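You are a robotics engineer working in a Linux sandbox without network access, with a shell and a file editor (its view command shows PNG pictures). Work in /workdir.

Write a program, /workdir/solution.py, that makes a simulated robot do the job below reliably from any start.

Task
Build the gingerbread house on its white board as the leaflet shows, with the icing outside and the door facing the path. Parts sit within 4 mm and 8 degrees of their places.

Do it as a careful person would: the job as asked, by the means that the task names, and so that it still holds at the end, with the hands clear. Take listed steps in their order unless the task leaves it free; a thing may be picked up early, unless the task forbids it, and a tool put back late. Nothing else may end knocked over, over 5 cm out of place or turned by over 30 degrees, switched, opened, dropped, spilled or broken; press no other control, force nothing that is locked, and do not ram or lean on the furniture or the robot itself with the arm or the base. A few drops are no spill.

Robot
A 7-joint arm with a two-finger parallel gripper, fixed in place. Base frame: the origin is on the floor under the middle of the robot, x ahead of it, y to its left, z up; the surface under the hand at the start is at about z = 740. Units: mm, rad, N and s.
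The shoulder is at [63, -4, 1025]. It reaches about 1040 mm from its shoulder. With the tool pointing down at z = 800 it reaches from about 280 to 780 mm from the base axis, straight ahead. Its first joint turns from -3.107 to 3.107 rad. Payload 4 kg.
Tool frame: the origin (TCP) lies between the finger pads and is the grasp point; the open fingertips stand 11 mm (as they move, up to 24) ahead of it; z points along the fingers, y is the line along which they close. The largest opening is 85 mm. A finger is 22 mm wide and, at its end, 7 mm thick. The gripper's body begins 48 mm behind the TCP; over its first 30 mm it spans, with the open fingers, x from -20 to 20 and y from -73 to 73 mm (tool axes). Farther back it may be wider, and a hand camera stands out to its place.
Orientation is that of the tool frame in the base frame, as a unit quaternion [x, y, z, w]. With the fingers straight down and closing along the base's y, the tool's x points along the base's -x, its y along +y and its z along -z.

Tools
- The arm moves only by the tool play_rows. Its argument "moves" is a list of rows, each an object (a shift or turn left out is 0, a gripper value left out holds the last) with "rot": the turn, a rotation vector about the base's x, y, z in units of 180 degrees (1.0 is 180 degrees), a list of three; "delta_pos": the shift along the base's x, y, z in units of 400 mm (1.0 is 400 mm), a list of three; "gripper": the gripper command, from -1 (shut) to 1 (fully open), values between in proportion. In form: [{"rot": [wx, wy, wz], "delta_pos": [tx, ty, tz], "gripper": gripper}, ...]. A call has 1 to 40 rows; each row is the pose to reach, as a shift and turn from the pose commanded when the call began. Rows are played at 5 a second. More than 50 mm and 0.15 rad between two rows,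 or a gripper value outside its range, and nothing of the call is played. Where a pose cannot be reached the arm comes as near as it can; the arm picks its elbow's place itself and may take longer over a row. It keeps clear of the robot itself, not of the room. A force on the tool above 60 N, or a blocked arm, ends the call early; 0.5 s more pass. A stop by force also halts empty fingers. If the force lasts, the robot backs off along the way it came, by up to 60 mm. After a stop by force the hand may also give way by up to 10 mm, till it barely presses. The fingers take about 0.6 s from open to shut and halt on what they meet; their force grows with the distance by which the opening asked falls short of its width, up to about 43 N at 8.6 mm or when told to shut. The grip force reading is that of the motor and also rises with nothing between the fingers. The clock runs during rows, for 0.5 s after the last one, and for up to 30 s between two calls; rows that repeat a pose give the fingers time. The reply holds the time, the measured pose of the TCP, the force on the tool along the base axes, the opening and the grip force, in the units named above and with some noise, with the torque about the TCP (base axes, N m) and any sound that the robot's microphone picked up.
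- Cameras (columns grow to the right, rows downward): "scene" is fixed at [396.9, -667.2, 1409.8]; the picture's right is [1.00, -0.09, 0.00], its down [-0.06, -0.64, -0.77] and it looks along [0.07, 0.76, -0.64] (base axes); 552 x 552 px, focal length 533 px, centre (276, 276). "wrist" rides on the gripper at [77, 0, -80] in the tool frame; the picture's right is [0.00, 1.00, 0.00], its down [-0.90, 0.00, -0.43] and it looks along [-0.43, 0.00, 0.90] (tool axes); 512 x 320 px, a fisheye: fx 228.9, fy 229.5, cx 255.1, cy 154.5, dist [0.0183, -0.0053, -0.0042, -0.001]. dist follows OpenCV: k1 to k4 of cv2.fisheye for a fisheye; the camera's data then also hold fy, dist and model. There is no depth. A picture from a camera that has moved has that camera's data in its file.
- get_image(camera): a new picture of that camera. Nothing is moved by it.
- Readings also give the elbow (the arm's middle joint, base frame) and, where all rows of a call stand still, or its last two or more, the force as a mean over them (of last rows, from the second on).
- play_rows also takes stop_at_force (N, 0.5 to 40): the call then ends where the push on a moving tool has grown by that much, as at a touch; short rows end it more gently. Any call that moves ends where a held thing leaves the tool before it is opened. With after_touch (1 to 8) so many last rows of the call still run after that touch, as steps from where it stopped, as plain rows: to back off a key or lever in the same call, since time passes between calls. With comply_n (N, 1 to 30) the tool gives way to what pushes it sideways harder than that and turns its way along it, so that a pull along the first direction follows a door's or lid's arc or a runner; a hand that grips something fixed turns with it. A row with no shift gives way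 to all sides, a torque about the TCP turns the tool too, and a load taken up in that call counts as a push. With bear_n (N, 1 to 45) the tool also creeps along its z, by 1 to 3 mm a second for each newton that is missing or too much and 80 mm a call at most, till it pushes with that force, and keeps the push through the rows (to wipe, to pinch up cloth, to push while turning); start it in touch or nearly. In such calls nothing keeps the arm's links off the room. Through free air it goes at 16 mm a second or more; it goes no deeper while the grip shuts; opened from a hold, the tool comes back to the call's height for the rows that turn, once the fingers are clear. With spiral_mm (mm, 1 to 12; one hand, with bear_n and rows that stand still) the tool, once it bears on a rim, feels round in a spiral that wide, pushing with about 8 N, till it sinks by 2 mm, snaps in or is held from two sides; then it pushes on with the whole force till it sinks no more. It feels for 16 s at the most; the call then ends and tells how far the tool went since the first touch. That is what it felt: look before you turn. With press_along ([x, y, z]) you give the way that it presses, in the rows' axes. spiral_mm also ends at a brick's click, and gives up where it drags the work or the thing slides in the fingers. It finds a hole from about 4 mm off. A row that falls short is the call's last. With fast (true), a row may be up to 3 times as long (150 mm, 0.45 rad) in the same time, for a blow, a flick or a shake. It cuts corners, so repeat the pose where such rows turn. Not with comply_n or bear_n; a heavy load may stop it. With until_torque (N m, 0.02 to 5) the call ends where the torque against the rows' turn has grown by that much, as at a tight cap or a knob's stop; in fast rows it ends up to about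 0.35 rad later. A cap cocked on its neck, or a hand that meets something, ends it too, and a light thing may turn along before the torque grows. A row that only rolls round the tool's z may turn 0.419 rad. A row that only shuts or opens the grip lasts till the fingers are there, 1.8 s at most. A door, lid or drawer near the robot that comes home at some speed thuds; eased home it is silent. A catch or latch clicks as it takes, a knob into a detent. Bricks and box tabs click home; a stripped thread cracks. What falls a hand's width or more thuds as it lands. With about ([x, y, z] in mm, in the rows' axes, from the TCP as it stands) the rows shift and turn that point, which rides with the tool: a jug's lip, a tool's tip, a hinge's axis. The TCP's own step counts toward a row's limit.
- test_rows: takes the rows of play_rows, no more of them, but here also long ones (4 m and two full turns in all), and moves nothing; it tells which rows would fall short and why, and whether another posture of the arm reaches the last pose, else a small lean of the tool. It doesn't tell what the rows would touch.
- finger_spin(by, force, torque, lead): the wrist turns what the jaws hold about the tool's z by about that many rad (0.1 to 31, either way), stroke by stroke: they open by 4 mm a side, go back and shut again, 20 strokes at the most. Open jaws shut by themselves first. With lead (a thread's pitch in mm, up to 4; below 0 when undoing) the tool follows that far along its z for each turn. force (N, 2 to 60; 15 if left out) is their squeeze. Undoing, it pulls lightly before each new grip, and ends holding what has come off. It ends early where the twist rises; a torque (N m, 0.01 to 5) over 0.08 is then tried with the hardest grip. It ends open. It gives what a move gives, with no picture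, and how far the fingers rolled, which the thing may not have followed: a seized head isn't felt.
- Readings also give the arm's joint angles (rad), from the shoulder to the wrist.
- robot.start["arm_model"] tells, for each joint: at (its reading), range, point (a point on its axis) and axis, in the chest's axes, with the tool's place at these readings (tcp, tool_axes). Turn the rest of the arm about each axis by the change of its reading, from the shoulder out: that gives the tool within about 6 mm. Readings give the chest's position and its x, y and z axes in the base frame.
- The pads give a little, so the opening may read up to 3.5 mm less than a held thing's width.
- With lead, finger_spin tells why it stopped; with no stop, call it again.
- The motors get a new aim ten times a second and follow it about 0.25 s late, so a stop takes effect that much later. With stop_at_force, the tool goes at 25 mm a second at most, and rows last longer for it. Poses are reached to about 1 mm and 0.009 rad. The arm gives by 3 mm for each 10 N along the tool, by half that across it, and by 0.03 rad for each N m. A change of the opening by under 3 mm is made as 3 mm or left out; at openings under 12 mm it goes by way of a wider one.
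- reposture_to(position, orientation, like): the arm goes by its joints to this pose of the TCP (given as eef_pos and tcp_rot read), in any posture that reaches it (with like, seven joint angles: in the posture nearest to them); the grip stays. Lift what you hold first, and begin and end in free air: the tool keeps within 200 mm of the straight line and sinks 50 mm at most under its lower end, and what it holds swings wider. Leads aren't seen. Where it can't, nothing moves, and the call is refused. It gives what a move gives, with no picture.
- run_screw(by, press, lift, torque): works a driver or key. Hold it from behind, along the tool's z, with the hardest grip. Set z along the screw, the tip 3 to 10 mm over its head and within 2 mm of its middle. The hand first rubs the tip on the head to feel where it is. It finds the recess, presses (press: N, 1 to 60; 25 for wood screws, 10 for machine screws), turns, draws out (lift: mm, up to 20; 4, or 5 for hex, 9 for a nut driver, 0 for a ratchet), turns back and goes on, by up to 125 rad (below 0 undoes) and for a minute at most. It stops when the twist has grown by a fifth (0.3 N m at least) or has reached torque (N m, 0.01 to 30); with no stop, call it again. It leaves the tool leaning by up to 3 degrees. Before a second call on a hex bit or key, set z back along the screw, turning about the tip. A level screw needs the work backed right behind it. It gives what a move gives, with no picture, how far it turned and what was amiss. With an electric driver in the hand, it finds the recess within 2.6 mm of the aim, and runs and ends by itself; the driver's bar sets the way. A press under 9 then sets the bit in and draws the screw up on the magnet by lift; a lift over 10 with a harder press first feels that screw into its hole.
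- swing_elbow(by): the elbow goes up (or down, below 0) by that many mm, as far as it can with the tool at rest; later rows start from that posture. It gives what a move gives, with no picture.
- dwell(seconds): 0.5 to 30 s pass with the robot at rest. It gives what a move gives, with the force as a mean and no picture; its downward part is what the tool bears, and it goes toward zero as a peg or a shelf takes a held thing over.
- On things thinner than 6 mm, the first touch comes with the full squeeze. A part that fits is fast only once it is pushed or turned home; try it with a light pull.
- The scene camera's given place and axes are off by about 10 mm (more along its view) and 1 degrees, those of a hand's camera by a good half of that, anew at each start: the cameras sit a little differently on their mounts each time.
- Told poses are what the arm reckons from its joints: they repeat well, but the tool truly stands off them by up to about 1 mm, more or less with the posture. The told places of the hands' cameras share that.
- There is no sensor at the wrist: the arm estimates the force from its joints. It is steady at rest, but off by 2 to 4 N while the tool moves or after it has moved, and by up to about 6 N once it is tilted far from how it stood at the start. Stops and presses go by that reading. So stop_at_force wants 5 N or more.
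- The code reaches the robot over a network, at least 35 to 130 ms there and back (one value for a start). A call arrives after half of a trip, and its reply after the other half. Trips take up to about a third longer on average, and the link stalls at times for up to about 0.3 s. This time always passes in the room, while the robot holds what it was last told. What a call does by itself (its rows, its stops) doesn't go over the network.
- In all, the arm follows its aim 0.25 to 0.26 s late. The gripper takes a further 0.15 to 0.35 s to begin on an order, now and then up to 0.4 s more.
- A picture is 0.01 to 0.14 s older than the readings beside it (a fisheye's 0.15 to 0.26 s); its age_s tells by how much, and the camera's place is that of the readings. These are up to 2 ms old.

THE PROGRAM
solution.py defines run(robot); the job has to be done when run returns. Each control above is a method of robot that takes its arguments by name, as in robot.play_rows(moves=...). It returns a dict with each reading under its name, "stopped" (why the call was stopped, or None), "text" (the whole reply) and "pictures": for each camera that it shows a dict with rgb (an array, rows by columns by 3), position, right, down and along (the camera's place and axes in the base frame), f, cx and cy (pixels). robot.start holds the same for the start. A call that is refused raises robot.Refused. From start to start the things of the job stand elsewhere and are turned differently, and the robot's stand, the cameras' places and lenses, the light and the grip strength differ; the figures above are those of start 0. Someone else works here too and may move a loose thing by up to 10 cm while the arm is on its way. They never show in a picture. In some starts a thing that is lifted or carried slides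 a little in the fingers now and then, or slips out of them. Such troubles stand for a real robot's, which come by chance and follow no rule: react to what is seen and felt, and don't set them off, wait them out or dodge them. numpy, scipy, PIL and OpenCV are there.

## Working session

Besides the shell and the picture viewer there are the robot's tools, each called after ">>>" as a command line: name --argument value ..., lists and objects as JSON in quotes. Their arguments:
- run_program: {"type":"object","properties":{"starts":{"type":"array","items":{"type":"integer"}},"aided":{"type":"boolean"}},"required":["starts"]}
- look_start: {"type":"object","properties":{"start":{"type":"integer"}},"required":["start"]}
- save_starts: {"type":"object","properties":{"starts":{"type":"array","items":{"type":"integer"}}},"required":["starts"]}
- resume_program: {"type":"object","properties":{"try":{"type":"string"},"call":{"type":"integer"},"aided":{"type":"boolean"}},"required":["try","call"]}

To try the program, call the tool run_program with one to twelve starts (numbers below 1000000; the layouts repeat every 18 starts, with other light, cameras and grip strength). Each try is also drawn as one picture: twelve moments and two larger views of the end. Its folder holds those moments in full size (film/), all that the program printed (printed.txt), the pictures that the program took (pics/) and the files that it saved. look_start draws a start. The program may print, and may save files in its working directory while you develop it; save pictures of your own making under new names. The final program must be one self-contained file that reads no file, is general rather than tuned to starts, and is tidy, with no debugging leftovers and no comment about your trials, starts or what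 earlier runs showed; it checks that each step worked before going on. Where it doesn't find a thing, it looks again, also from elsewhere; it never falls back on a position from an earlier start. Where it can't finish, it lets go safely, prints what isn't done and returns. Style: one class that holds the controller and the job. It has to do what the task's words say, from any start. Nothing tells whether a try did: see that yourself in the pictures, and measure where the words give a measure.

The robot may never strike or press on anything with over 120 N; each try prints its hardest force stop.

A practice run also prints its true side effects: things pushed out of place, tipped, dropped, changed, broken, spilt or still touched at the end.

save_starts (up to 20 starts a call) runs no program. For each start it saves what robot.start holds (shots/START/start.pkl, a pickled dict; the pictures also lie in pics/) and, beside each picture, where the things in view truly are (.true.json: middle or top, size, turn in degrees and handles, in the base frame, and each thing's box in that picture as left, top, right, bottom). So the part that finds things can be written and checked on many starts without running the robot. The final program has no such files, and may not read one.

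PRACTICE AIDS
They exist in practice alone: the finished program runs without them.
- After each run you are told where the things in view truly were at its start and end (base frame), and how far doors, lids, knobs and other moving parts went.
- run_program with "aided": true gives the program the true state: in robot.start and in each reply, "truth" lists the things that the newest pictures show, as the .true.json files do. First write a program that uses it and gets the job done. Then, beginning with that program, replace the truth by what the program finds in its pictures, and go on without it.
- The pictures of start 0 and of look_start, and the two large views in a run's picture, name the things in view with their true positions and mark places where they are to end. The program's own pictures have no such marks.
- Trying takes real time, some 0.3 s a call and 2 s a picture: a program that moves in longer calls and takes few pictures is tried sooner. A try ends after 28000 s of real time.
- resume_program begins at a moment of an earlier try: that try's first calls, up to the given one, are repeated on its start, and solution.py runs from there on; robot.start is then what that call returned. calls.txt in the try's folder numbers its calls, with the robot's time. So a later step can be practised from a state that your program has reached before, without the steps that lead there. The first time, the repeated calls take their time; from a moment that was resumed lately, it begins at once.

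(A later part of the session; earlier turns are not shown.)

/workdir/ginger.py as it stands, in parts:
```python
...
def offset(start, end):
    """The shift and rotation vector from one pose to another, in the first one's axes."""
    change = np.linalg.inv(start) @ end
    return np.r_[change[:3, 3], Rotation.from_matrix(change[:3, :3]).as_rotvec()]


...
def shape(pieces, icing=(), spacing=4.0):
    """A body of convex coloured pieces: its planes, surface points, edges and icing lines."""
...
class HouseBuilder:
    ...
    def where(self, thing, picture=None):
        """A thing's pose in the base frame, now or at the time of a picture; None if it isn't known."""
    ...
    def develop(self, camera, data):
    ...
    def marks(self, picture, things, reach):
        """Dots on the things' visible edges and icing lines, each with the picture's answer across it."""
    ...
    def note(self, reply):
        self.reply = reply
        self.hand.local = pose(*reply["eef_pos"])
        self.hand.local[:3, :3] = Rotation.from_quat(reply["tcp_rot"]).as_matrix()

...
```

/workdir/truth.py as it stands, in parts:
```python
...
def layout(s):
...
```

```bash
cd /workdir && sed -n 700,1100p ginger.py; cat dev.py; cat truth.py; cat dbg.py
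```

```text
            options.append((strain(tool) + turn / 6 + abs(tilt + 15) / 3, tool))
        points = self.obstacles()
        for price, tool in sorted(options, key=lambda option: option[0]):
            unseen = self.leaflet.local is None and tool[0, 3] > 640
            if np.isfinite(price) and not unseen and self.room(tool, points, 85, self.held()) > 30:
                return self.travel(tool)
        return False

    def find(self, thing):
        """Looks for a loose thing that isn't where it was thought to be: near there first, then all over."""
        spots = ([] if thing.local is None else [thing.local[:2, 3]]) + SURVEY
        for spot, height in [(spots[0], 330)] + [(spot, 400) for spot in SURVEY]:
            if self.viewpoint(spot, height) and self.search(self.look(), thing, np.array(spot), (260, 260)):
                return
        if not self.search(self.look("scene"), thing, np.array(SURVEY[0]), (350, 550)):
            raise RuntimeError(f"the {thing.name} is nowhere to be seen")

    def calibrate(self):
        """Finds how the wrist camera really sits, from views of the board with the hand turned about."""
        eye = self.eyes["wrist"]
        for _ in range(4):
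            eye.local, pictures = np.eye(4), []
            middle = self.board.local[:3, 3]
            above = np.r_[SHOULDER[:2] + unit(middle[:2] - SHOULDER[:2]) * min(np.linalg.norm(middle[:2] - SHOULDER[:2]), 590), 0]
            bearing = np.degrees(np.arctan2(above[1], above[0] - SHOULDER[0]))
            for height, yaw in ((220, 180), (150, 290), (110, 180), (150, 70)):
                if not self.travel(pose(above[0], above[1], TABLE + height, yaw=bearing + yaw) @ DOWN):
                    continue
                pictures.append(self.look())
                others, self.things = self.things, [self.board]
                share = self.fit(pictures, [(eye, [5, 5, 8, 0.7, 0.7, 0.7]), (self.board, [10, 10, 0, 0, 0, 3])],
                                 (20, 12, 6, 3, 2))[0]
                self.things = others
                self.say("calibrate", eye, share, eye.local, self.board.local)
                if share < 0.88:
                    break
            else:
                if len(pictures) > 2:
                    return
            eye.local = np.eye(4)
            self.find(self.board)
            self.board.local[2, 3] = TABLE + self.board.height
        raise RuntimeError("the wrist camera's views of the board don't agree")

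    def survey(self):
        """Finds the board and the leaflet, calibrates the cameras, and then finds all the rest."""
        start = {camera: self.develop(camera, data) for camera, data in self.robot.start["pictures"].items()}
        self.viewpoint(SURVEY[0], 400)
        self.eyes["wrist"].white = None
        picture = self.look()
        if not self.search(picture, self.board, np.array(SURVEY[0]), (260, 300), 12):
            self.find(self.board)
        self.board.local = pose(*self.board.local[:2, 3], TABLE + self.board.height,
                                yaw=np.degrees(np.arctan2(self.board.local[1, 0], self.board.local[0, 0])))
        self.search(picture, self.leaflet, np.array([800, 100]), (200, 350), 12)
        self.calibrate()
        missing = [self.parts[6], self.parts[7], self.tray, self.parts[8], self.rack, self.leaflet]
        for spot in (SURVEY[1], SURVEY[0], SURVEY[2]):
            if self.viewpoint(spot, 400):
                picture = self.look()
                for thing in missing:
                    if thing.local is None:
                        self.search(picture, thing, np.array(spot), (330, 260))
        for thing in missing:
            if thing.local is None:
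                self.find(thing)

    # Moving

    def note(self, reply):
        self.reply = reply
        self.hand.local = pose(*reply["eef_pos"])
        self.hand.local[:3, :3] = Rotation.from_quat(reply["tcp_rot"]).as_matrix()

    def play(self, poses, **guard):
        """Takes the tool through some poses; tells whether it got to the last one without a stop."""
        for first in range(0, len(poses), 40):
            here, batch = self.hand.local, poses[first:first + 40]
            rows = [{"delta_pos": ((goal[:3, 3] - here[:3, 3]) / 400).tolist(),
                     "rot": (Rotation.from_matrix(goal[:3, :3] @ here[:3, :3].T).as_rotvec() / np.pi).tolist(),
                     "gripper": 2 * self.opening / 85 - 1} for goal in batch]
            self.note(self.robot.play_rows(moves=rows, **guard))
            error = offset(self.hand.local, batch[-1])
            if self.reply["stopped"] or np.linalg.norm(error[:3]) > 8 or np.linalg.norm(error[3:]) > 0.05:
                self.say("short", self.reply["text"], error)
                return False
        return True

    def move(self, goal, step=20, **guard):
        return self.play(straight(self.hand.local, goal, step) + [goal], **guard)

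    def set_opening(self, opening):
        if opening != self.opening:
            self.opening = opening
            self.play([self.hand.local] * 6)

    def route(self, start, goal):
        """The lowest way between two tool poses that keeps clear of everything, or None."""
        points, gap, load = self.obstacles(), self.reply["finger_gap"], self.held()
        ends = [(tool[:3, 3], self.room(tool, points, gap, load)) for tool in (start, goal)]

        def clear(poses, margin, growth):
            return all(self.room(tool, points, gap, load)
                       > min([margin] + [room - 2 + growth * np.linalg.norm(tool[:3, 3] - end) for end, room in ends])
                       for tool in poses[::4] + poses)

        def lifts(tool):
            found = []
            for lifted in [tool] + [raised(tool, height) for height in range(30, 241, 30)]:
                if arm_joints(lifted) is None or (found and not clear(straight(found[-1], lifted, 10), 3, 0)):
                    break
                found.append(lifted)
            return found

        ups, downs = lifts(start), lifts(goal)
        pairs = sorted(itertools.product(range(len(ups)), range(len(downs))), key=sum)
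        for margin, drawn_in in itertools.product((22, 10), (0, 0.4, 0.8)):
            for up, down in pairs:
                crossing = [arm_joints(ups[up]), arm_joints(downs[down])]
                if drawn_in:
                    crossing.insert(1, np.mean(crossing, 0) + drawn_in * np.array([0, -0.8, 0, 0.8, 0, 0, 0]))
                if crossing[1][3] < 2.4 and clear(swing(crossing, 3), margin, margin / 100):
                    way = ups[:up + 1] + ups[up:up + 1] + swing(crossing) + downs[:down][::-1]
                    return [tool for a, b in zip(way[:-1], way[1:]) for tool in straight(a, b, 36)]
        return None

    def travel(self, goal):
        for _ in range(3):
            way = self.route(self.hand.local, goal)
            if way is None:
                self.say("no route", self.hand.local, goal)
                return False
            if self.play(way):
                return True
            if self.reply["stopped"]:
                return False
        return False

    # Planning

    def grasps(self, part):
        """Tool poses in the part's axes, each with its opening and a price for being awkward."""
        for (x, z, price), yaw, tilt in itertools.product(part.pivots, part.yaws, range(-60, 61, 10)):
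            gap, price = part.gap, price + abs(tilt) * 0.5 + tilt ** 2 / 100
            if part.name == "roof":
                z = 9.5 + 11 * abs(np.sin(np.radians(tilt))) + part.depth * np.cos(np.radians(tilt))
                price += 12 * abs(np.cos(np.radians(yaw))) + 15 * (abs(tilt) > 40)
            if part.name == "chimney" and yaw % 180:
                gap, price = gap + 17, price + 15
            tool = pose(x, 0, z, yaw=yaw) @ pose(pitch=tilt) @ DOWN @ pose(z=part.depth - FINGERTIP)
            yield SimpleNamespace(tool=tool, gap=gap, price=price)

    def plan(self, part, source, targets):
        """The best grasp that serves both for taking a part and for setting it at one of the targets."""
        options, points = [], self.obstacles(part)
        for grasp in self.grasps(part):
            price = grasp.price + max(strain(source @ pose(z=z) @ grasp.tool) for z in (0, part.hover)) / 2
            if np.isfinite(price):
                roll = arm_joints(source @ grasp.tool)[6]
                for turn, target in enumerate(targets):
                    total = price + max(strain(target @ pose(z=z) @ grasp.tool) for z in (0, part.foot + 25))
                    if np.isfinite(total):
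                        options.append((total + 1.5 * abs(arm_joints(target @ grasp.tool)[6] - roll), grasp, turn))
        for price, grasp, turn in sorted(options, key=lambda option: option[0]):
            if all(self.room(frame @ pose(z=z) @ grasp.tool, points, grasp.gap) > 5
                   for frame in (source, targets[turn]) for z in (0, 20, 40)):
                return SimpleNamespace(tool=grasp.tool, gap=grasp.gap, turn=turn, price=price)
        return None

    def plan_for(self, part, place):
        return self.plan(part, self.where(part), [self.board.local @ place @ pose(yaw=turn) for turn in part.turns])

    # Handling

    def reach(self, part, grasp):
        """Brings the open fingers round a part; False if it wasn't where it was thought to be."""
        self.set_opening(grasp.gap)
        loose = part.parent or part
        for _ in range(3):
            before = self.where(part)
            if not self.travel(before @ pose(z=part.hover) @ grasp.tool):
                return False
            picture = self.look()
            if not self.track(picture, loose):
                self.find(loose)
                return False
            if loose is not part:
                self.say("part", part, self.fit([picture], [(part, part.play)], (3, 2)), part.local)
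            change = offset(before, self.where(part))
            if np.linalg.norm(change[:3]) < 4 and np.linalg.norm(change[3:]) < 0.07:
                break
        else:
            return False
        if self.move(self.where(part) @ grasp.tool, 5, stop_at_force=8):
            picture = self.look()
            if self.track(picture, loose, (4, 2)):
                return True
        self.move(self.hand.local @ np.linalg.inv(grasp.tool) @ pose(z=part.hover) @ grasp.tool)
        return False

    def take(self, part, grasp):
        if not self.reach(part, grasp):
            return False
        self.set_opening(part.grip)
        self.attach(part, self.hand)
        seat = np.linalg.inv(part.local) @ pose(z=FINGERTIP - part.depth)
        wanted = grasp.tool @ pose(z=FINGERTIP - part.depth)
        error = offset(wanted, seat)
        self.say("gripped", part, self.reply["finger_gap"], self.reply["gripper_force"], error)
        error *= [1, 0, 1, 1, 1, 1] if part.name in ("roof", "stick") else [1, 0, 1, 0, 1, 0]
        part.local = pose(z=FINGERTIP - part.depth) @ np.linalg.inv(wanted @ nudge(error))
        self.check_hold(self.look(), part)
        self.move(raised(self.hand.local, 28), 8)
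        return self.check_hold(self.look(), part)

    def check_hold(self, picture, part):
        before = part.local
        share = self.fit([picture], [(part, part.slack)], (6, 3, 2))[0]
        self.say("hold", part, self.reply["finger_gap"], share, self.likeness(picture, part), offset(before, part.local))
        if part.name != "roof":
            part.local = before
        if self.reply["finger_gap"] < part.width - 3.5:
            raise RuntimeError("dropped")
        return True

    def over(self, part, place, height, aside=(0, 0)):
        """The tool pose that has the held part some height short of its place on the board."""
        return self.board.local @ pose(*aside) @ place @ pose(z=height) @ np.linalg.inv(part.local)

    def put(self, part, place, aside):
        for _ in range(4):
            if not self.travel(self.over(part, place, part.foot + 25, aside)):
                raise RuntimeError("no way")
            picture = self.look()
            self.check_hold(picture, part)
            if not self.track(picture, self.board):
                self.find(self.board)
                continue
            self.move(self.over(part, place, part.foot + 4, aside), 5, stop_at_force=8)
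            self.move(self.over(part, place, part.foot + 4), 3)
            picture = self.look()
            self.check_hold(picture, part)
            self.track(picture, self.board, (4, 2))
            self.say("entry", part, offset(self.board.local @ place, self.where(part)))
            self.move(self.over(part, place, part.foot + 3), 3)
            self.move(self.over(part, place, 0), 1.5, stop_at_force=9)
            error = offset(self.board.local @ place, self.where(part))
            self.say("seated", part, error, self.reply["force"])
            if error[2] < 2.5:
                return True
            self.look()
            self.move(self.over(part, place, part.foot + 25), 8)
        return False

    def install(self, part, place, aside):
        for _ in range(4):
            grasp = self.plan_for(part, place)
            if grasp is None:
                raise RuntimeError("no grasp")
            self.say("plan", part, grasp.price, grasp.tool)
            if self.take(part, grasp):
                place = place @ pose(yaw=part.turns[grasp.turn])
                if not self.put(part, place, aside):
                    raise RuntimeError("jam")
                self.set_opening(grasp.gap)
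                tool = self.where(part) @ pose(z=part.hover) @ np.linalg.inv(part.local)
                part.parent, part.local = self.board, place
                self.move(tool, 12)
                picture = self.look()
                self.track(picture, self.board)
                self.say("verify", part, self.fit([picture], [(part, part.play)]), self.likeness(picture, part), offset(place, part.local))
                part.local = place
                return

    def build(self):
        self.survey()
        for name, places in STEPS:
            parts, places = [part for part in self.parts if part.name == name], list(places)
            while parts:
                prices = [[getattr(self.plan_for(part, place), "price", 500) for place, _ in places] for part in parts]
                order = min(itertools.permutations(range(len(parts))),
                            key=lambda order: sum(prices[i][j] for i, j in enumerate(order)))
                first = min(range(len(parts)), key=lambda i: prices[i][order[i]])
                self.install(parts.pop(first), *places.pop(order[first]))
import ginger,pickle,traceback,sys,time,copy
import numpy as np
from ginger import *
from truth import NAMES,tpose
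np.set_printoptions(suppress=True,precision=2,linewidth=200)
def p6(T): return np.r_[T[:3,3],Rotation.from_matrix(T[:3,:3]).as_euler('xyz',degrees=True)]
class Dev(HouseBuilder):
    def __init__(s,robot):
        s.log=[];s.truth=None;s.t0=time.time();s.last={}
        super().__init__(robot)
    def state(s):
        return [(None if t.parent is None else getattr(t.parent,'number',-1),t.local) for t in s.things],{k:(e.local,e.white) for k,e in s.eyes.items()},s.mount
    def look(s,camera='wrist'):
        o=s.robot.get_image(camera=camera); d=o['pictures'][camera]
        f=sys._getframe(1); h=s.held()
        pic=s.develop(camera,d)
        s.log.append(dict(tag=f.f_code.co_name,line=f.f_lineno,camera=camera,data=d,truth=o.get('truth'),reply={k:v for k,v in s.reply.items() if k not in('pictures','truth')},state=s.state()))
        s.truth=o.get('truth')
        print(f"#{len(s.log)-1} t={s.reply['clock']:.0f} {f.f_code.co_name} {camera} real={time.time()-s.t0:.0f} cpu={time.process_time():.0f} q={np.array(s.reply['joint angles'])}")
        for t in s.truth or []:
            n=NAMES.get(t['name'])
            if n is None: continue
            c=[x for x in s.things if x.name==n and s.where(x) is not None]
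            if not c or n=='leaflet': continue
            x=min(c,key=lambda x:np.linalg.norm(placed(s.where(x),x.shape.centre)-t['centre']))
            e=placed(s.where(x),x.shape.centre)-t['centre']
            if np.linalg.norm(e)>3.5 or x is h: print('     TRUTH',n,t['centre'],t['yaw'],t['tilt'],'mine-true',e)
        return pic
    def say(s,*w):
        o=[]
        for x in w:
            if isinstance(x,SimpleNamespace): o.append(x.name)
            elif isinstance(x,np.ndarray) and x.shape==(4,4): o.append(str(p6(x)))
            elif isinstance(x,np.ndarray) and x.shape==(6,): o.append(str(np.r_[x[:3],np.degrees(x[3:])]))
            elif isinstance(x,float): o.append(f'{x:.2f}')
            elif isinstance(x,list): o.append(str(np.array(x)))
            else: o.append(str(x).replace('\n',' | '))
        print('  ',*o)
def run(robot):
    b=Dev(robot)
    try: b.build()
    except Exception: traceback.print_exc(file=sys.stdout); b.look(); b.look('scene')
    else: b.look('scene')
    pickle.dump(b.log,open('log.pkl','wb'))
import json,glob,pickle,numpy as np
from ginger import *
NAMES={'slotted house board':'board','wall rack':'rack','roof rack':'tray','leaflet':'leaflet','gingerbread window gable':'window gable','gingerbread door gable':'door gable','gingerbread wall':'wall','gingerbread fir tree':'tree','gingerbread roof':'roof','gingerbread chimney':'chimney','peppermint stick':'stick'}
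CZ={'board':-10,'rack':-8,'tray':-8,'window gable':50.6,'door gable':50.6,'wall':26.5,'tree':28,'roof':12,'chimney':27.5,'stick':35}
def tpose(t):
    n=NAMES[t['name']]; c=t['centre']
    if n=='leaflet': return pose(c[0],c[1],740,yaw=t['yaw'])@pose(y=-96.5)
    return pose(*c,yaw=t['yaw'])@pose(z=-CZ[n])
def layout(s):
    T={};seen=[]
    for f in sorted(glob.glob(f'/workdir/shots/{s}/pics/*.true.json')):
        d=json.load(open(f)); d=d if isinstance(d,list) else d.get('things',d)
        for t in d:
            k=(t['name'],tuple(t['centre']))
            if k not in seen: seen.append(k); T.setdefault(NAMES[t['name']],[]).append(tpose(t))
    if 'rack' not in T: T['rack']=[T['door gable'][0]@pose(y=-60)]
    if 'tray' not in T:
        a,b=T['stick']; m=a.copy(); m[:3,3]=(a[:3,3]+b[:3,3])/2; m[2,3]=756; T['tray']=[m@pose(y=-125)]
    return T
from percep import *
from truth import *
np.set_printoptions(suppress=True,precision=2,linewidth=200)
def draw(m,pic,things=None,s=3,crop=None):
    im=np.clip(pic.rgb[...,::-1]*200,0,255).astype(np.uint8); im=cv2.resize(im,None,fx=s,fy=s,interpolation=cv2.INTER_CUBIC)
    things=things or [t for t in m.things if m.where(t) is not None]
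    k=m.marks(pic,things,2)
    if k is not None:
        met=k.answer[:,np.abs(k.steps)<.8].max(1)>=np.maximum(k.answer.max(1)*.9,.02)
        for p,ic,cr,ok in zip(k.pixels,k.icing,k.crease,met):
            cv2.circle(im,tuple((((p+.5)*s-.5)*16).astype(int)),int(16*1.1),(255,0,0) if not ok else (0,255,255) if cr else (0,200,0),-1,cv2.LINE_AA,4)
    if crop: im=im[crop[1]*s:crop[3]*s,crop[0]*s:crop[2]*s]
    return im
def sheet(ims,nc,name='v/a.png'):
    H=max(i.shape[0] for i in ims);W=max(i.shape[1] for i in ims)
    ims=[np.pad(i,((0,H-i.shape[0]),(0,W-i.shape[1]),(0,0))) for i in ims]
    while len(ims)%nc: ims.append(ims[0]*0)
    cv2.imwrite(name,np.vstack([np.hstack(ims[i:i+nc]) for i in range(0,len(ims),nc)]))
def say(T): return np.r_[T[:3,3],Rotation.from_matrix(T[:3,:3]).as_euler('xyz',degrees=True)]
class R: pass
def world(s,cls=Percep,truth=True):
    r=R(); r.start=pickle.load(open(f'/workdir/shots/{s}/start.pkl','rb')); m=cls(r); T=layout(s)
    if truth:
        for t in m.things:
            if t.parent is None and t.name in T: t.local=T[t.name].pop(0)
    m.p0={k:m.develop(k,v) for k,v in r.start['pictures'].items()}
    return m
```

```bash
cd /workdir && ls runs runs/009* && cat > dbg.py <<'EOF'
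import pickle,glob,sys
from ginger import *
import ginger
from truth import *
np.set_printoptions(suppress=True,precision=2,linewidth=200)
def p6(T): return np.r_[T[:3,3],Rotation.from_matrix(T[:3,:3]).as_euler('xyz',degrees=True)]
def o6(x): return np.r_[x[:3],np.degrees(x[3:])]
def draw(m,pic,things=None,s=3,crop=None,reach=2):
    im=np.clip(pic.rgb[...,::-1]*200,0,255).astype(np.uint8); im=cv2.resize(im,None,fx=s,fy=s,interpolation=cv2.INTER_CUBIC)
    if things is None: things=[t for t in m.things if m.where(t) is not None]
    k=m.marks(pic,things,reach) if things else None
    if k is not None:
        met=(k.merit*(np.abs(k.spot)<1)).max(1)>0.2
        for p,tr,ok in zip(k.pixels,k.trust,met):
            cv2.circle(im,tuple((((p+.5)*s-.5)*16).astype(int)),int(16*1.2),(255,0,0) if not ok else (0,255,255) if tr<1 else (0,200,0),-1,cv2.LINE_AA,4)
    if crop: im=im[crop[1]*s:crop[3]*s,crop[0]*s:crop[2]*s]
    return im
def sheet(ims,nc,name='v/a.png'):
    H=max(i.shape[0] for i in ims);W=max(i.shape[1] for i in ims)
    ims=[np.pad(i,((0,H-i.shape[0]),(0,W-i.shape[1]),(0,0))) for i in ims]
    while len(ims)%nc: ims.append(ims[0]*0)
    cv2.imwrite(name,np.vstack([np.hstack(ims[i:i+nc]) for i in range(0,len(ims),nc)]))
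class R: pass
class Q(HouseBuilder):
    def say(s,*w):
        o=[]
        for x in w:
            if isinstance(x,SimpleNamespace): o.append(x.name)
            elif isinstance(x,np.ndarray) and x.shape==(4,4): o.append(str(p6(x)))
            elif isinstance(x,np.ndarray) and x.shape==(6,): o.append(str(o6(x)))
            elif isinstance(x,float): o.append(f'{x:.2f}')
            elif isinstance(x,list): o.append(str(np.array(x)))
            else: o.append(str(x))
        print('  ',*o)
def blank(s=0):
    r=R(); r.start=pickle.load(open(f'/workdir/shots/{s}/start.pkl','rb')); return Q(r)
def world(s,truth=True):
    m=blank(s); T=layout(s)
    if truth:
        for t in m.things:
            if t.parent is None and t.name in T: t.local=T[t.name].pop(0)
    m.p0={k:m.develop(k,v) for k,v in m.robot.start['pictures'].items()}
    return m
def load(run,start=None):
    f=sorted(glob.glob(f'/workdir/runs/{run:03d}*/**/log.pkl',recursive=True))
    if start is not None: f=[x for x in f if x.split('/')[3].split('_')[-1].lstrip('start')==str(start) or f'/{start}/' in x or f'start{start}/' in x]
    return pickle.load(open(f[0],'rb'))
def restore(m,e,state=True):
    m.note(e['reply'])
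    th,eyes,mount=e['state'][:3]
    if state:
        for t,(p,l) in zip(m.things,th):
            t.parent=None if p is None else m.hand if p==-1 else m.things[p]; t.local=l
        for k,(l,w) in eyes.items(): m.eyes[k].local=l; m.eyes[k].white=w
    m.mount=mount
    return m.develop(e['camera'],e['data'])
EOF
find runs -name log.pkl | xargs ls -la; sed -n 1,400p runs/009*/printed.txt 2>/dev/null | cut -c1-170 | tail -n 120 || true
```

```text
runs:
002_start14
003_start14
004_start14
005_start0
006_start0
007_start0
008_start0
009_start0

runs/009_start0:
calls.txt
film
film.png
log.pkl
pics
printed.txt
solution.py
-rw-r--r-- 1 agent agent  4941142 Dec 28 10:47 runs/003_start14/log.pkl
-rw-r--r-- 1 agent agent 12865876 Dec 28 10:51 runs/004_start14/log.pkl
-rw-r--r-- 1 agent agent  7308323 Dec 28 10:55 runs/005_start0/log.pkl
-rw-r--r-- 1 agent agent 39397478 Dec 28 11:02 runs/006_start0/log.pkl
-rw-r--r-- 1 agent agent 11879115 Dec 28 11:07 runs/007_start0/log.pkl
-rw-r--r-- 1 agent agent  1409345 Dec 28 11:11 runs/008_start0/log.pkl
-rw-r--r-- 1 agent agent 29166368 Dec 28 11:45 runs/009_start0/log.pkl
     TRUTH tray [525.0, -148.0, 748.0] -77.0 0 mine-true [-3.48 -1.2   2.58]
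   hold door gable 6.60 0.91 0.68 [-0.62 -0.15 -1.84  0.41 -0.58  0.52]
   track board 0.82 0.57 [-1.21  1.21  0.94 -0.01  0.01  0.03]
#38 t=230 put wrist real=212 cpu=24 q=[ 0.35  0.66  0.14  1.49 -0.1   1.01  0.8 ]
     TRUTH door gable [561.0, 135.0, 824.0] 56.0 0 mine-true [-0.9   1.29  2.02]
     TRUTH tree [360.0, 472.0, 784.0] -86.0 0 mine-true [-0.19 -3.69  0.92]
     TRUTH stick [634.0, -62.0, 781.0] -77.0 0 mine-true [-4.84  0.27  2.34]
     TRUTH tree [365.0, 388.0, 784.0] -86.0 0 mine-true [ 1.4  -3.43  0.63]
     TRUTH stick [661.0, -179.0, 781.0] -77.0 0 mine-true [-3.94  0.56  2.51]
     TRUTH chimney [749.0, -99.0, 767.0] -90.0 0 mine-true [-3.33  4.53  0.06]
     TRUTH tray [525.0, -148.0, 748.0] -77.0 0 mine-true [-3.48 -1.2   2.58]
   hold door gable 6.60 0.67 0.74 [-0.58 -0.29 -1.69  0.52 -0.56  0.15]
   track board 0.78 0.55 [-0.36 -0.24 -0.84 -0.11 -0.31 -0.02]
   entry door gable [ 0.12  1.2  14.69  0.12  0.24 -0.13]
   seated door gable [-0.   -0.84  1.14 -0.09  0.09  0.08] [0.3 0.9 0.9]
#39 t=237 install wrist real=221 cpu=24 q=[ 0.36  0.62  0.16  1.45 -0.1   1.09  0.8 ]
     TRUTH tree [360.0, 472.0, 784.0] -86.0 0 mine-true [-0.19 -3.69  0.92]
     TRUTH stick [634.0, -62.0, 781.0] -77.0 0 mine-true [-4.84  0.27  2.34]
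     TRUTH tree [365.0, 388.0, 784.0] -86.0 0 mine-true [ 1.4  -3.43  0.63]
     TRUTH stick [661.0, -179.0, 781.0] -77.0 0 mine-true [-3.94  0.56  2.51]
     TRUTH chimney [749.0, -99.0, 767.0] -90.0 0 mine-true [-3.33  4.53  0.06]
     TRUTH tray [525.0, -148.0, 748.0] -77.0 0 mine-true [-3.48 -1.2   2.58]
   track board 0.82 0.56 [-0.12  0.01 -0.92 -0.07 -0.24  0.06]
   verify door gable [0.7] 0.65 [-0.01  0.39 -0.05 -0.6  -0.08  0.28]
   plan roof 11.11 [ -0.   -0.   33.5 180.    0.  -90. ]
#40 t=256 reach wrist real=233 cpu=25 q=[ 0.28  0.93  1.01  1.55 -0.83  1.14 -1.99]
     TRUTH tree [360.0, 472.0, 784.0] -86.0 0 mine-true [-0.19 -3.69  0.92]
     TRUTH stick [634.0, -62.0, 781.0] -77.0 0 mine-true [-4.84  0.27  2.34]
     TRUTH tree [365.0, 388.0, 784.0] -86.0 0 mine-true [ 1.4  -3.43  0.63]
     TRUTH stick [661.0, -179.0, 781.0] -77.0 0 mine-true [-3.94  0.56  2.51]
     TRUTH chimney [749.0, -99.0, 767.0] -90.0 0 mine-true [-3.33  4.53  0.06]
     TRUTH tray [525.0, -148.0, 748.0] -77.0 0 mine-true [-3.48 -1.2   2.58]
   track roof 0.91 0.93 [-0.21  3.09 -0.92  0.36  0.87  0.18]
#41 t=259 reach wrist real=235 cpu=25 q=[ 0.25  0.99  0.96  1.57 -0.88  1.08 -1.96]
     TRUTH tree [360.0, 472.0, 784.0] -86.0 0 mine-true [-0.19 -3.69  0.92]
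     TRUTH stick [634.0, -62.0, 781.0] -77.0 0 mine-true [-4.84  0.27  2.34]
     TRUTH tree [365.0, 388.0, 784.0] -86.0 0 mine-true [ 1.4  -3.43  0.63]
     TRUTH stick [661.0, -179.0, 781.0] -77.0 0 mine-true [-3.94  0.56  2.51]
     TRUTH chimney [749.0, -99.0, 767.0] -90.0 0 mine-true [-3.33  4.53  0.06]
     TRUTH tray [525.0, -148.0, 748.0] -77.0 0 mine-true [-3.48 -1.2   2.58]
   track roof 0.89 0.90 [ 0.4   0.29  0.18  0.36 -0.21 -0.13]
   gripped roof 17.60 42.70 [-0.12  1.05  0.25 -0.06  0.63 -0.24]
#42 t=261 take wrist real=238 cpu=25 q=[ 0.25  0.98  0.96  1.57 -0.88  1.08 -1.96]
     TRUTH roof [564.0, -138.0, 768.0] -77.0 0 mine-true [ 0.46 -0.05  0.31]
     TRUTH tree [360.0, 472.0, 784.0] -86.0 0 mine-true [-0.19 -3.69  0.92]
     TRUTH stick [634.0, -62.0, 781.0] -77.0 0 mine-true [-4.84  0.27  2.34]
     TRUTH tree [365.0, 388.0, 784.0] -86.0 0 mine-true [ 1.4  -3.43  0.63]
     TRUTH stick [661.0, -179.0, 781.0] -77.0 0 mine-true [-3.94  0.56  2.51]
     TRUTH chimney [749.0, -99.0, 767.0] -90.0 0 mine-true [-3.33  4.53  0.06]
     TRUTH tray [525.0, -148.0, 748.0] -77.0 0 mine-true [-3.48 -1.2   2.58]
   hold roof 17.60 0.79 0.83 [-0.4   2.39 -3.52  2.34  0.53  0.19]
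#43 t=263 take wrist real=240 cpu=25 q=[ 0.26  0.94  0.98  1.55 -0.84  1.13 -1.98]
     TRUTH roof [564.0, -138.0, 796.0] -77.0 0 mine-true [ 2.39  0.49 -3.59]
     TRUTH tree [360.0, 472.0, 784.0] -86.0 0 mine-true [-0.19 -3.69  0.92]
     TRUTH stick [634.0, -62.0, 781.0] -77.0 0 mine-true [-4.84  0.27  2.34]
     TRUTH tree [365.0, 388.0, 784.0] -86.0 0 mine-true [ 1.4  -3.43  0.63]
     TRUTH stick [661.0, -179.0, 781.0] -77.0 0 mine-true [-3.94  0.56  2.51]
     TRUTH chimney [749.0, -99.0, 767.0] -90.0 0 mine-true [-3.33  4.53  0.06]
     TRUTH tray [525.0, -148.0, 748.0] -77.0 0 mine-true [-3.48 -1.2   2.58]
   hold roof 17.60 0.75 0.76 [-0.05 -0.66  0.3  -0.51  0.13  0.01]
#44 t=267 put wrist real=245 cpu=25 q=[ 0.36  0.44  0.73  2.27 -1.38  0.93 -0.76]
     TRUTH roof [478.0, 107.0, 881.0] -35.0 39 mine-true [ 2.55  3.53 -1.  ]
     TRUTH tree [360.0, 472.0, 784.0] -86.0 0 mine-true [-0.19 -3.69  0.92]
     TRUTH stick [634.0, -62.0, 781.0] -77.0 0 mine-true [-4.84  0.27  2.34]
     TRUTH tree [365.0, 388.0, 784.0] -86.0 0 mine-true [ 1.4  -3.43  0.63]
     TRUTH stick [661.0, -179.0, 781.0] -77.0 0 mine-true [-3.94  0.56  2.51]
     TRUTH chimney [749.0, -99.0, 767.0] -90.0 0 mine-true [-3.33  4.53  0.06]
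     TRUTH tray [525.0, -148.0, 748.0] -77.0 0 mine-true [-3.48 -1.2   2.58]
   hold roof 17.60 0.66 0.70 [ 0.11  0.31 -0.27  0.15 -0.5  -0.22]
   track board 0.93 0.63 [ 0.94 -0.42  1.08 -0.48  0.03 -0.23]
#45 t=270 put wrist real=249 cpu=25 q=[ 0.38  0.48  0.7   2.26 -1.44  0.92 -0.73]
     TRUTH roof [486.0, 119.0, 866.0] -35.0 38 mine-true [ 2.    3.63 -0.62]
     TRUTH tree [360.0, 472.0, 784.0] -86.0 0 mine-true [-0.19 -3.69  0.92]
     TRUTH stick [634.0, -62.0, 781.0] -77.0 0 mine-true [-4.84  0.27  2.34]
     TRUTH tree [365.0, 388.0, 784.0] -86.0 0 mine-true [ 1.4  -3.43  0.63]
     TRUTH stick [661.0, -179.0, 781.0] -77.0 0 mine-true [-3.94  0.56  2.51]
     TRUTH chimney [749.0, -99.0, 767.0] -90.0 0 mine-true [-3.33  4.53  0.06]
     TRUTH tray [525.0, -148.0, 748.0] -77.0 0 mine-true [-3.48 -1.2   2.58]
   hold roof 17.60 0.70 0.74 [-0.15 -0.01  0.32  0.22  0.58  0.28]
   track board 0.85 0.64 [-0.29  0.13 -0.46 -0.05  0.01 -0.12]
   entry roof [ 0.76  0.93 16.72  0.26  0.92  0.47]
   short clock: 274.8 | eef_pos: [483.0, 116.6, 873.8] | tcp_rot: [-0.443, 0.837, 0.139, 0.289] | force: [-1.2, 0.7, -1.0] | ft_torque: [-0.02, -0.35, -0.16] | finger_gap
   seated roof [ 0.48  0.65  3.39  0.18 -0.36  0.09] [-1.2  0.7 -1. ]
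#46 t=275 put wrist real=256 cpu=25 q=[ 0.4   0.51  0.68  2.28 -1.52  0.88 -0.69]
     TRUTH roof [491.0, 126.0, 856.0] -36.0 42 mine-true [ 2.03  3.89 -0.93]
     TRUTH tree [360.0, 472.0, 784.0] -86.0 0 mine-true [-0.19 -3.69  0.92]
     TRUTH stick [634.0, -62.0, 781.0] -77.0 0 mine-true [-4.84  0.27  2.34]
     TRUTH tree [365.0, 388.0, 784.0] -86.0 0 mine-true [ 1.4  -3.43  0.63]
     TRUTH stick [661.0, -179.0, 781.0] -77.0 0 mine-true [-3.94  0.56  2.51]
     TRUTH chimney [749.0, -99.0, 767.0] -90.0 0 mine-true [-3.33  4.53  0.06]
     TRUTH tray [525.0, -148.0, 748.0] -77.0 0 mine-true [-3.48 -1.2   2.58]
#47 t=278 put wrist real=261 cpu=26 q=[ 0.38  0.42  0.72  2.28 -1.38  0.9  -0.76]
     TRUTH roof [477.0, 109.0, 882.0] -36.0 42 mine-true [ 2.7   3.16 -0.98]
     TRUTH tree [360.0, 472.0, 784.0] -86.0 0 mine-true [-0.19 -3.69  0.92]
     TRUTH stick [634.0, -62.0, 781.0] -77.0 0 mine-true [-4.84  0.27  2.34]
     TRUTH tree [365.0, 388.0, 784.0] -86.0 0 mine-true [ 1.4  -3.43  0.63]
     TRUTH stick [661.0, -179.0, 781.0] -77.0 0 mine-true [-3.94  0.56  2.51]
     TRUTH chimney [749.0, -99.0, 767.0] -90.0 0 mine-true [-3.33  4.53  0.06]
     TRUTH tray [525.0, -148.0, 748.0] -77.0 0 mine-true [-3.48 -1.2   2.58]
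   hold roof 17.90 0.64 0.69 [ 0.38  0.92 -0.22  4.48 -1.47 -0.04]
   track board 0.85 0.65 [ 0.19 -0.08  0.12 -0.13  0.02 -0.  ]
#48 t=281 put wrist real=265 cpu=26 q=[ 0.44  0.46  0.71  2.21 -1.31  0.85 -0.91]
     TRUTH roof [485.0, 120.0, 866.0] -35.0 38 mine-true [ 2.43  3.5  -1.21]
     TRUTH tree [360.0, 472.0, 784.0] -86.0 0 mine-true [-0.19 -3.69  0.92]
     TRUTH stick [634.0, -62.0, 781.0] -77.0 0 mine-true [-4.84  0.27  2.34]
     TRUTH tree [365.0, 388.0, 784.0] -86.0 0 mine-true [ 1.4  -3.43  0.63]
     TRUTH stick [661.0, -179.0, 781.0] -77.0 0 mine-true [-3.94  0.56  2.51]
     TRUTH chimney [749.0, -99.0, 767.0] -90.0 0 mine-true [-3.33  4.53  0.06]
     TRUTH tray [525.0, -148.0, 748.0] -77.0 0 mine-true [-3.48 -1.2   2.58]
   hold roof 17.90 0.68 0.75 [-0.2   0.31 -0.15  0.28  0.62  0.54]
   track board 0.89 0.63 [-0.18  0.39 -0.43 -0.16  0.04 -0.02]
   entry roof [ 0.59  1.33 15.9   0.45  0.97  0.52]
   short clock: 285.7 | eef_pos: [483.9, 118.2, 874.5] | tcp_rot: [-0.447, 0.849, 0.124, 0.254] | force: [-0.7, 0.5, 2.3] | ft_torque: [-0.16, -0.25, -0.09] | finger_gap:
   seated roof [ 1.11  0.94  2.74  0.43 -0.73  0.12] [-0.7  0.5  2.3]
#49 t=286 put wrist real=273 cpu=26 q=[ 0.46  0.48  0.69  2.23 -1.4   0.81 -0.87]
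     TRUTH roof [491.0, 127.0, 856.0] -37.0 41 mine-true [ 1.91  3.65 -1.33]
     TRUTH tree [360.0, 472.0, 784.0] -86.0 0 mine-true [-0.19 -3.69  0.92]
     TRUTH stick [634.0, -62.0, 781.0] -77.0 0 mine-true [-4.84  0.27  2.34]
     TRUTH tree [365.0, 388.0, 784.0] -86.0 0 mine-true [ 1.4  -3.43  0.63]
     TRUTH stick [661.0, -179.0, 781.0] -77.0 0 mine-true [-3.94  0.56  2.51]
```

```bash
cd /workdir && cat > t10.py <<'EOF'
from dbg import *
L=load(9); m=blank(0)
ims=[]
for i in (41,42,43,45):
    pic=restore(m,L[i]); ims.append(draw(m,pic,s=2))
    print(i,L[i]['data'].get('age_s'),[k for k in L[i]['data']])
sheet(ims,2)
EOF
python t10.py
```

```text
41 0.181 ['position', 'right', 'down', 'along', 'f', 'cx', 'cy', 'fy', 'dist', 'model', 'age_s', 'rgb']
42 0.176 ['position', 'right', 'down', 'along', 'f', 'cx', 'cy', 'fy', 'dist', 'model', 'age_s', 'rgb']
43 0.191 ['position', 'right', 'down', 'along', 'f', 'cx', 'cy', 'fy', 'dist', 'model', 'age_s', 'rgb']
45 0.196 ['position', 'right', 'down', 'along', 'f', 'cx', 'cy', 'fy', 'dist', 'model', 'age_s', 'rgb']
```

View /workdir/v/a.png

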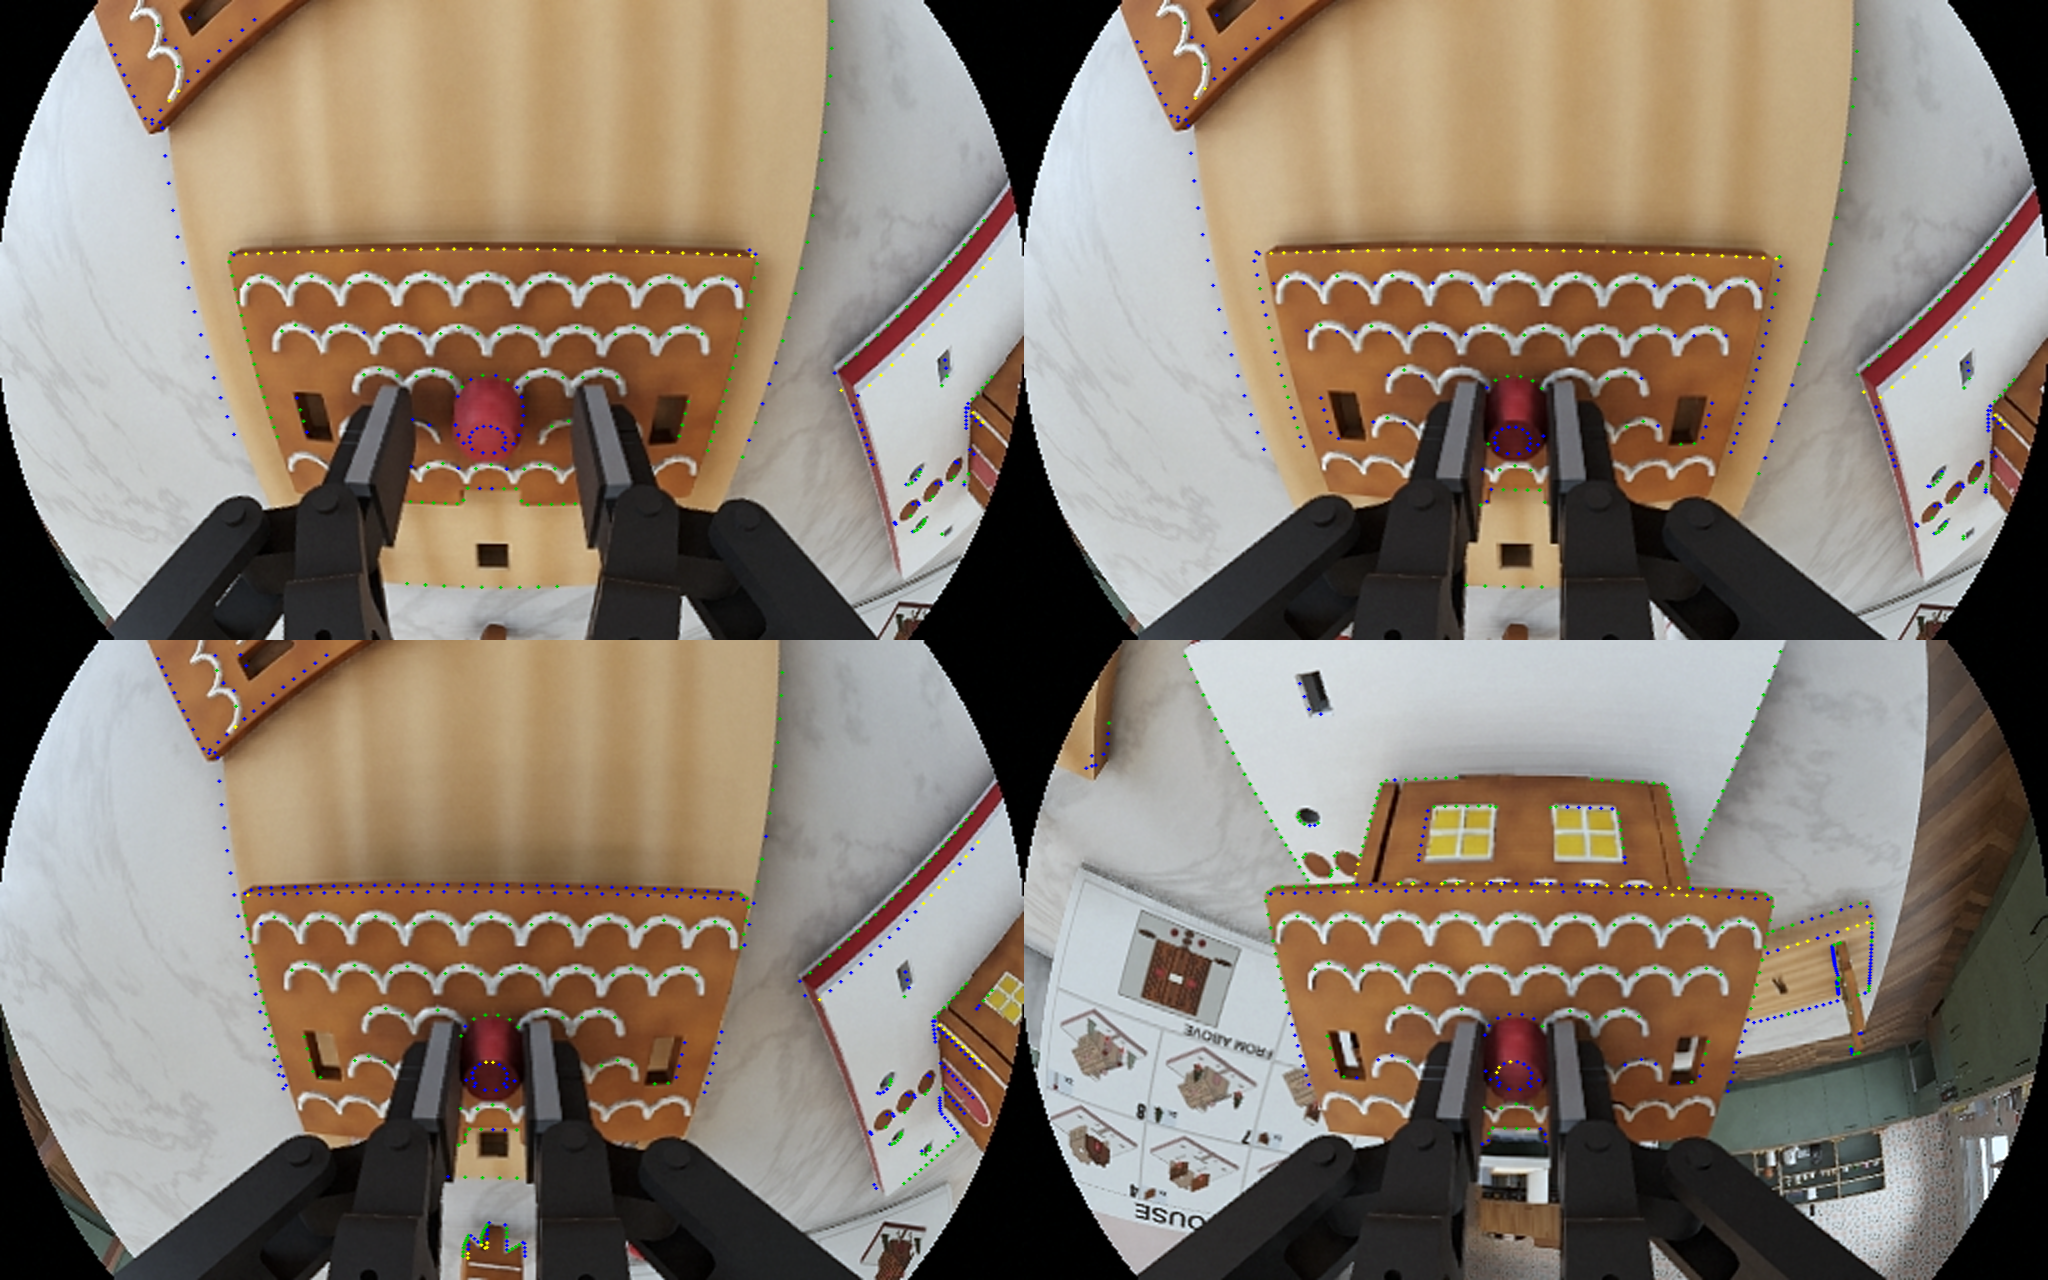

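```bash
cd /workdir && cat > t11.py <<'EOF'
from dbg import *
L=load(9); m=blank(0)
for i,e in enumerate(L[:14]): print(i,e['tag'],e['reply']['clock'],np.array(e['reply']['joint angles']),e['data']['age_s'])
restore(m,L[11])
pics=[restore(m,L[i],False) for i in range(0,12) if L[i]['camera']=='wrist']
eye=m.eyes['wrist']
print(p6(eye.local),p6(m.board.local))
m.leaflet.local=None
loose=[m.board,m.rack,m.tray,m.parts[6],m.parts[7],m.parts[8]]
for it in range(2):
    sh=m.fit(pics,[(eye,[5,5,8,.7,.7,.7])]+[(t,[10,10,3,.1,.1,3]) for t in loose],(8,5,3,2))
    print(np.array(sh),p6(eye.local))
for t in loose: print(t.name,p6(t.local))
T=layout(0)
for k in ('board','rack','tray','roof','chimney'): print(k,[p6(x) for x in T[k]])
e0=eye.local
for i,p in enumerate(pics):
    eye.local=e0
    sh=m.fit([p],[(eye,[2,2,2,.7,.7,.7])],(4,3,2))
    print(i,np.array(sh),o6(offset(e0,eye.local)))
eye.local=e0
sheet([draw(m,p,s=2) for p in pics[:6]],2)
EOF
python t11.py
```

```text
0 survey 22.2 [ 0.4  -0.13  0.66  1.87 -0.11  1.19 -2.32] 0.203
1 calibrate 35.8 [ 0.42  0.51  0.2   1.46 -0.1   1.18  0.09] 0.199
2 calibrate 43.5 [ 0.13  0.61 -0.28  1.56  0.19  0.99  1.76] 0.177
3 calibrate 51.6 [ 0.45  0.65  0.23  1.62 -0.18  0.89  0.16] 0.206
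4 calibrate 59.7 [ 0.78  0.69  0.79  1.59 -0.53  1.08 -1.46] 0.205
5 survey 64.7 [-0.3   0.77  0.85  0.81 -0.56  1.74 -1.22] 0.188
6 survey 73.0 [ 0.08  0.36  0.88  1.44 -0.53  1.54 -1.29] 0.2
7 survey 79.4 [ 0.9   0.1   0.7   1.69 -0.28  1.21 -2.22] 0.198
8 find 85.4 [ 0.18  0.41  0.82  1.6  -0.58  1.31 -1.33] 0.202
9 find 88.3 [ 0.07  0.35  0.85  1.44 -0.51  1.54 -1.29] 0.207
10 find 92.2 [-0.41  0.49  0.99  1.32 -0.66  1.62 -1.27] 0.176
11 reach 104.7 [ 0.82  1.06  0.68  0.69 -0.74  1.46 -1.88] 0.195
12 reach 106.2 [ 0.83  1.04  0.68  0.73 -0.74  1.43 -1.87] 0.206
13 reach 109.3 [ 0.84  1.08  0.67  0.8  -0.74  1.34 -1.84] 0.178
[ 3.38 -2.19  3.1  -0.05  0.68 -0.48] [531.54 155.18 760.     0.    -0.    56.11]
[0.85 0.99 0.79 0.65 0.91 0.91 0.92] [ 5.16 -2.43  2.69 -0.16  0.19  0.28]
[0.85 0.99 0.79 0.65 0.91 0.91 0.92] [ 5.17 -2.44  2.67 -0.17  0.19  0.28]
board [531.7  155.08 760.51   0.18  -0.13  55.22]
rack [481.69 438.3  756.14  -0.01  -0.15 -86.47]
tray [ 524.77 -146.17  757.67   -0.28    0.03  -77.51]
roof [ 426.86 -259.95  756.42   -0.33    0.13 -137.9 ]
roof [ 564.62 -137.96  756.81   -0.48   -0.    -77.05]
chimney [748.72 -97.32 740.7    0.09  -0.16  90.26]
board [array([532., 155., 760.,   0.,   0.,  55.])]
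rack [array([482., 438., 756.,   0.,   0., -86.])]
tray [array([ 525.7 , -148.62,  756.  ,    0.  ,    0.  ,  -77.  ])]
roof [array([ 564., -139.,  756.,    0.,    0.,  -77.]), array([ 426., -261.,  756.,    0.,    0., -138.])]
chimney [array([749. , -99. , 739.5,   0. ,   0. , -90. ])]
0 [0.91] [ 0.25  1.61  0.05  0.15 -0.02  0.08]
1 [0.85] [-0.18  0.18 -0.01  0.03  0.05 -0.01]
2 [0.9] [-0.14  0.61 -0.04  0.14  0.01 -0.07]
3 [0.87] [-0.06  0.21 -0.08  0.08 -0.04  0.01]
4 [0.92] [-0.1   0.33 -0.07  0.07  0.   -0.01]
5 [0.89] [ 0.53  0.25  0.93 -0.02  0.01 -0.06]
6 [0.86] [ 0.19  0.66 -0.71  0.17 -0.05 -0.03]
7 [0.87] [ 0.36  0.82 -0.38  0.06 -0.01 -0.04]
8 [0.89] [-0.44 -0.02 -0.15 -0.    0.08  0.02]
9 [0.87] [-0.18  0.05 -0.53  0.01  0.   -0.07]
10 [0.87] [-0.19 -0.73  1.38 -0.05  0.07  0.1 ]
11 [0.7] [-0.48 -2.62  3.96 -0.22  0.52  0.55]
```

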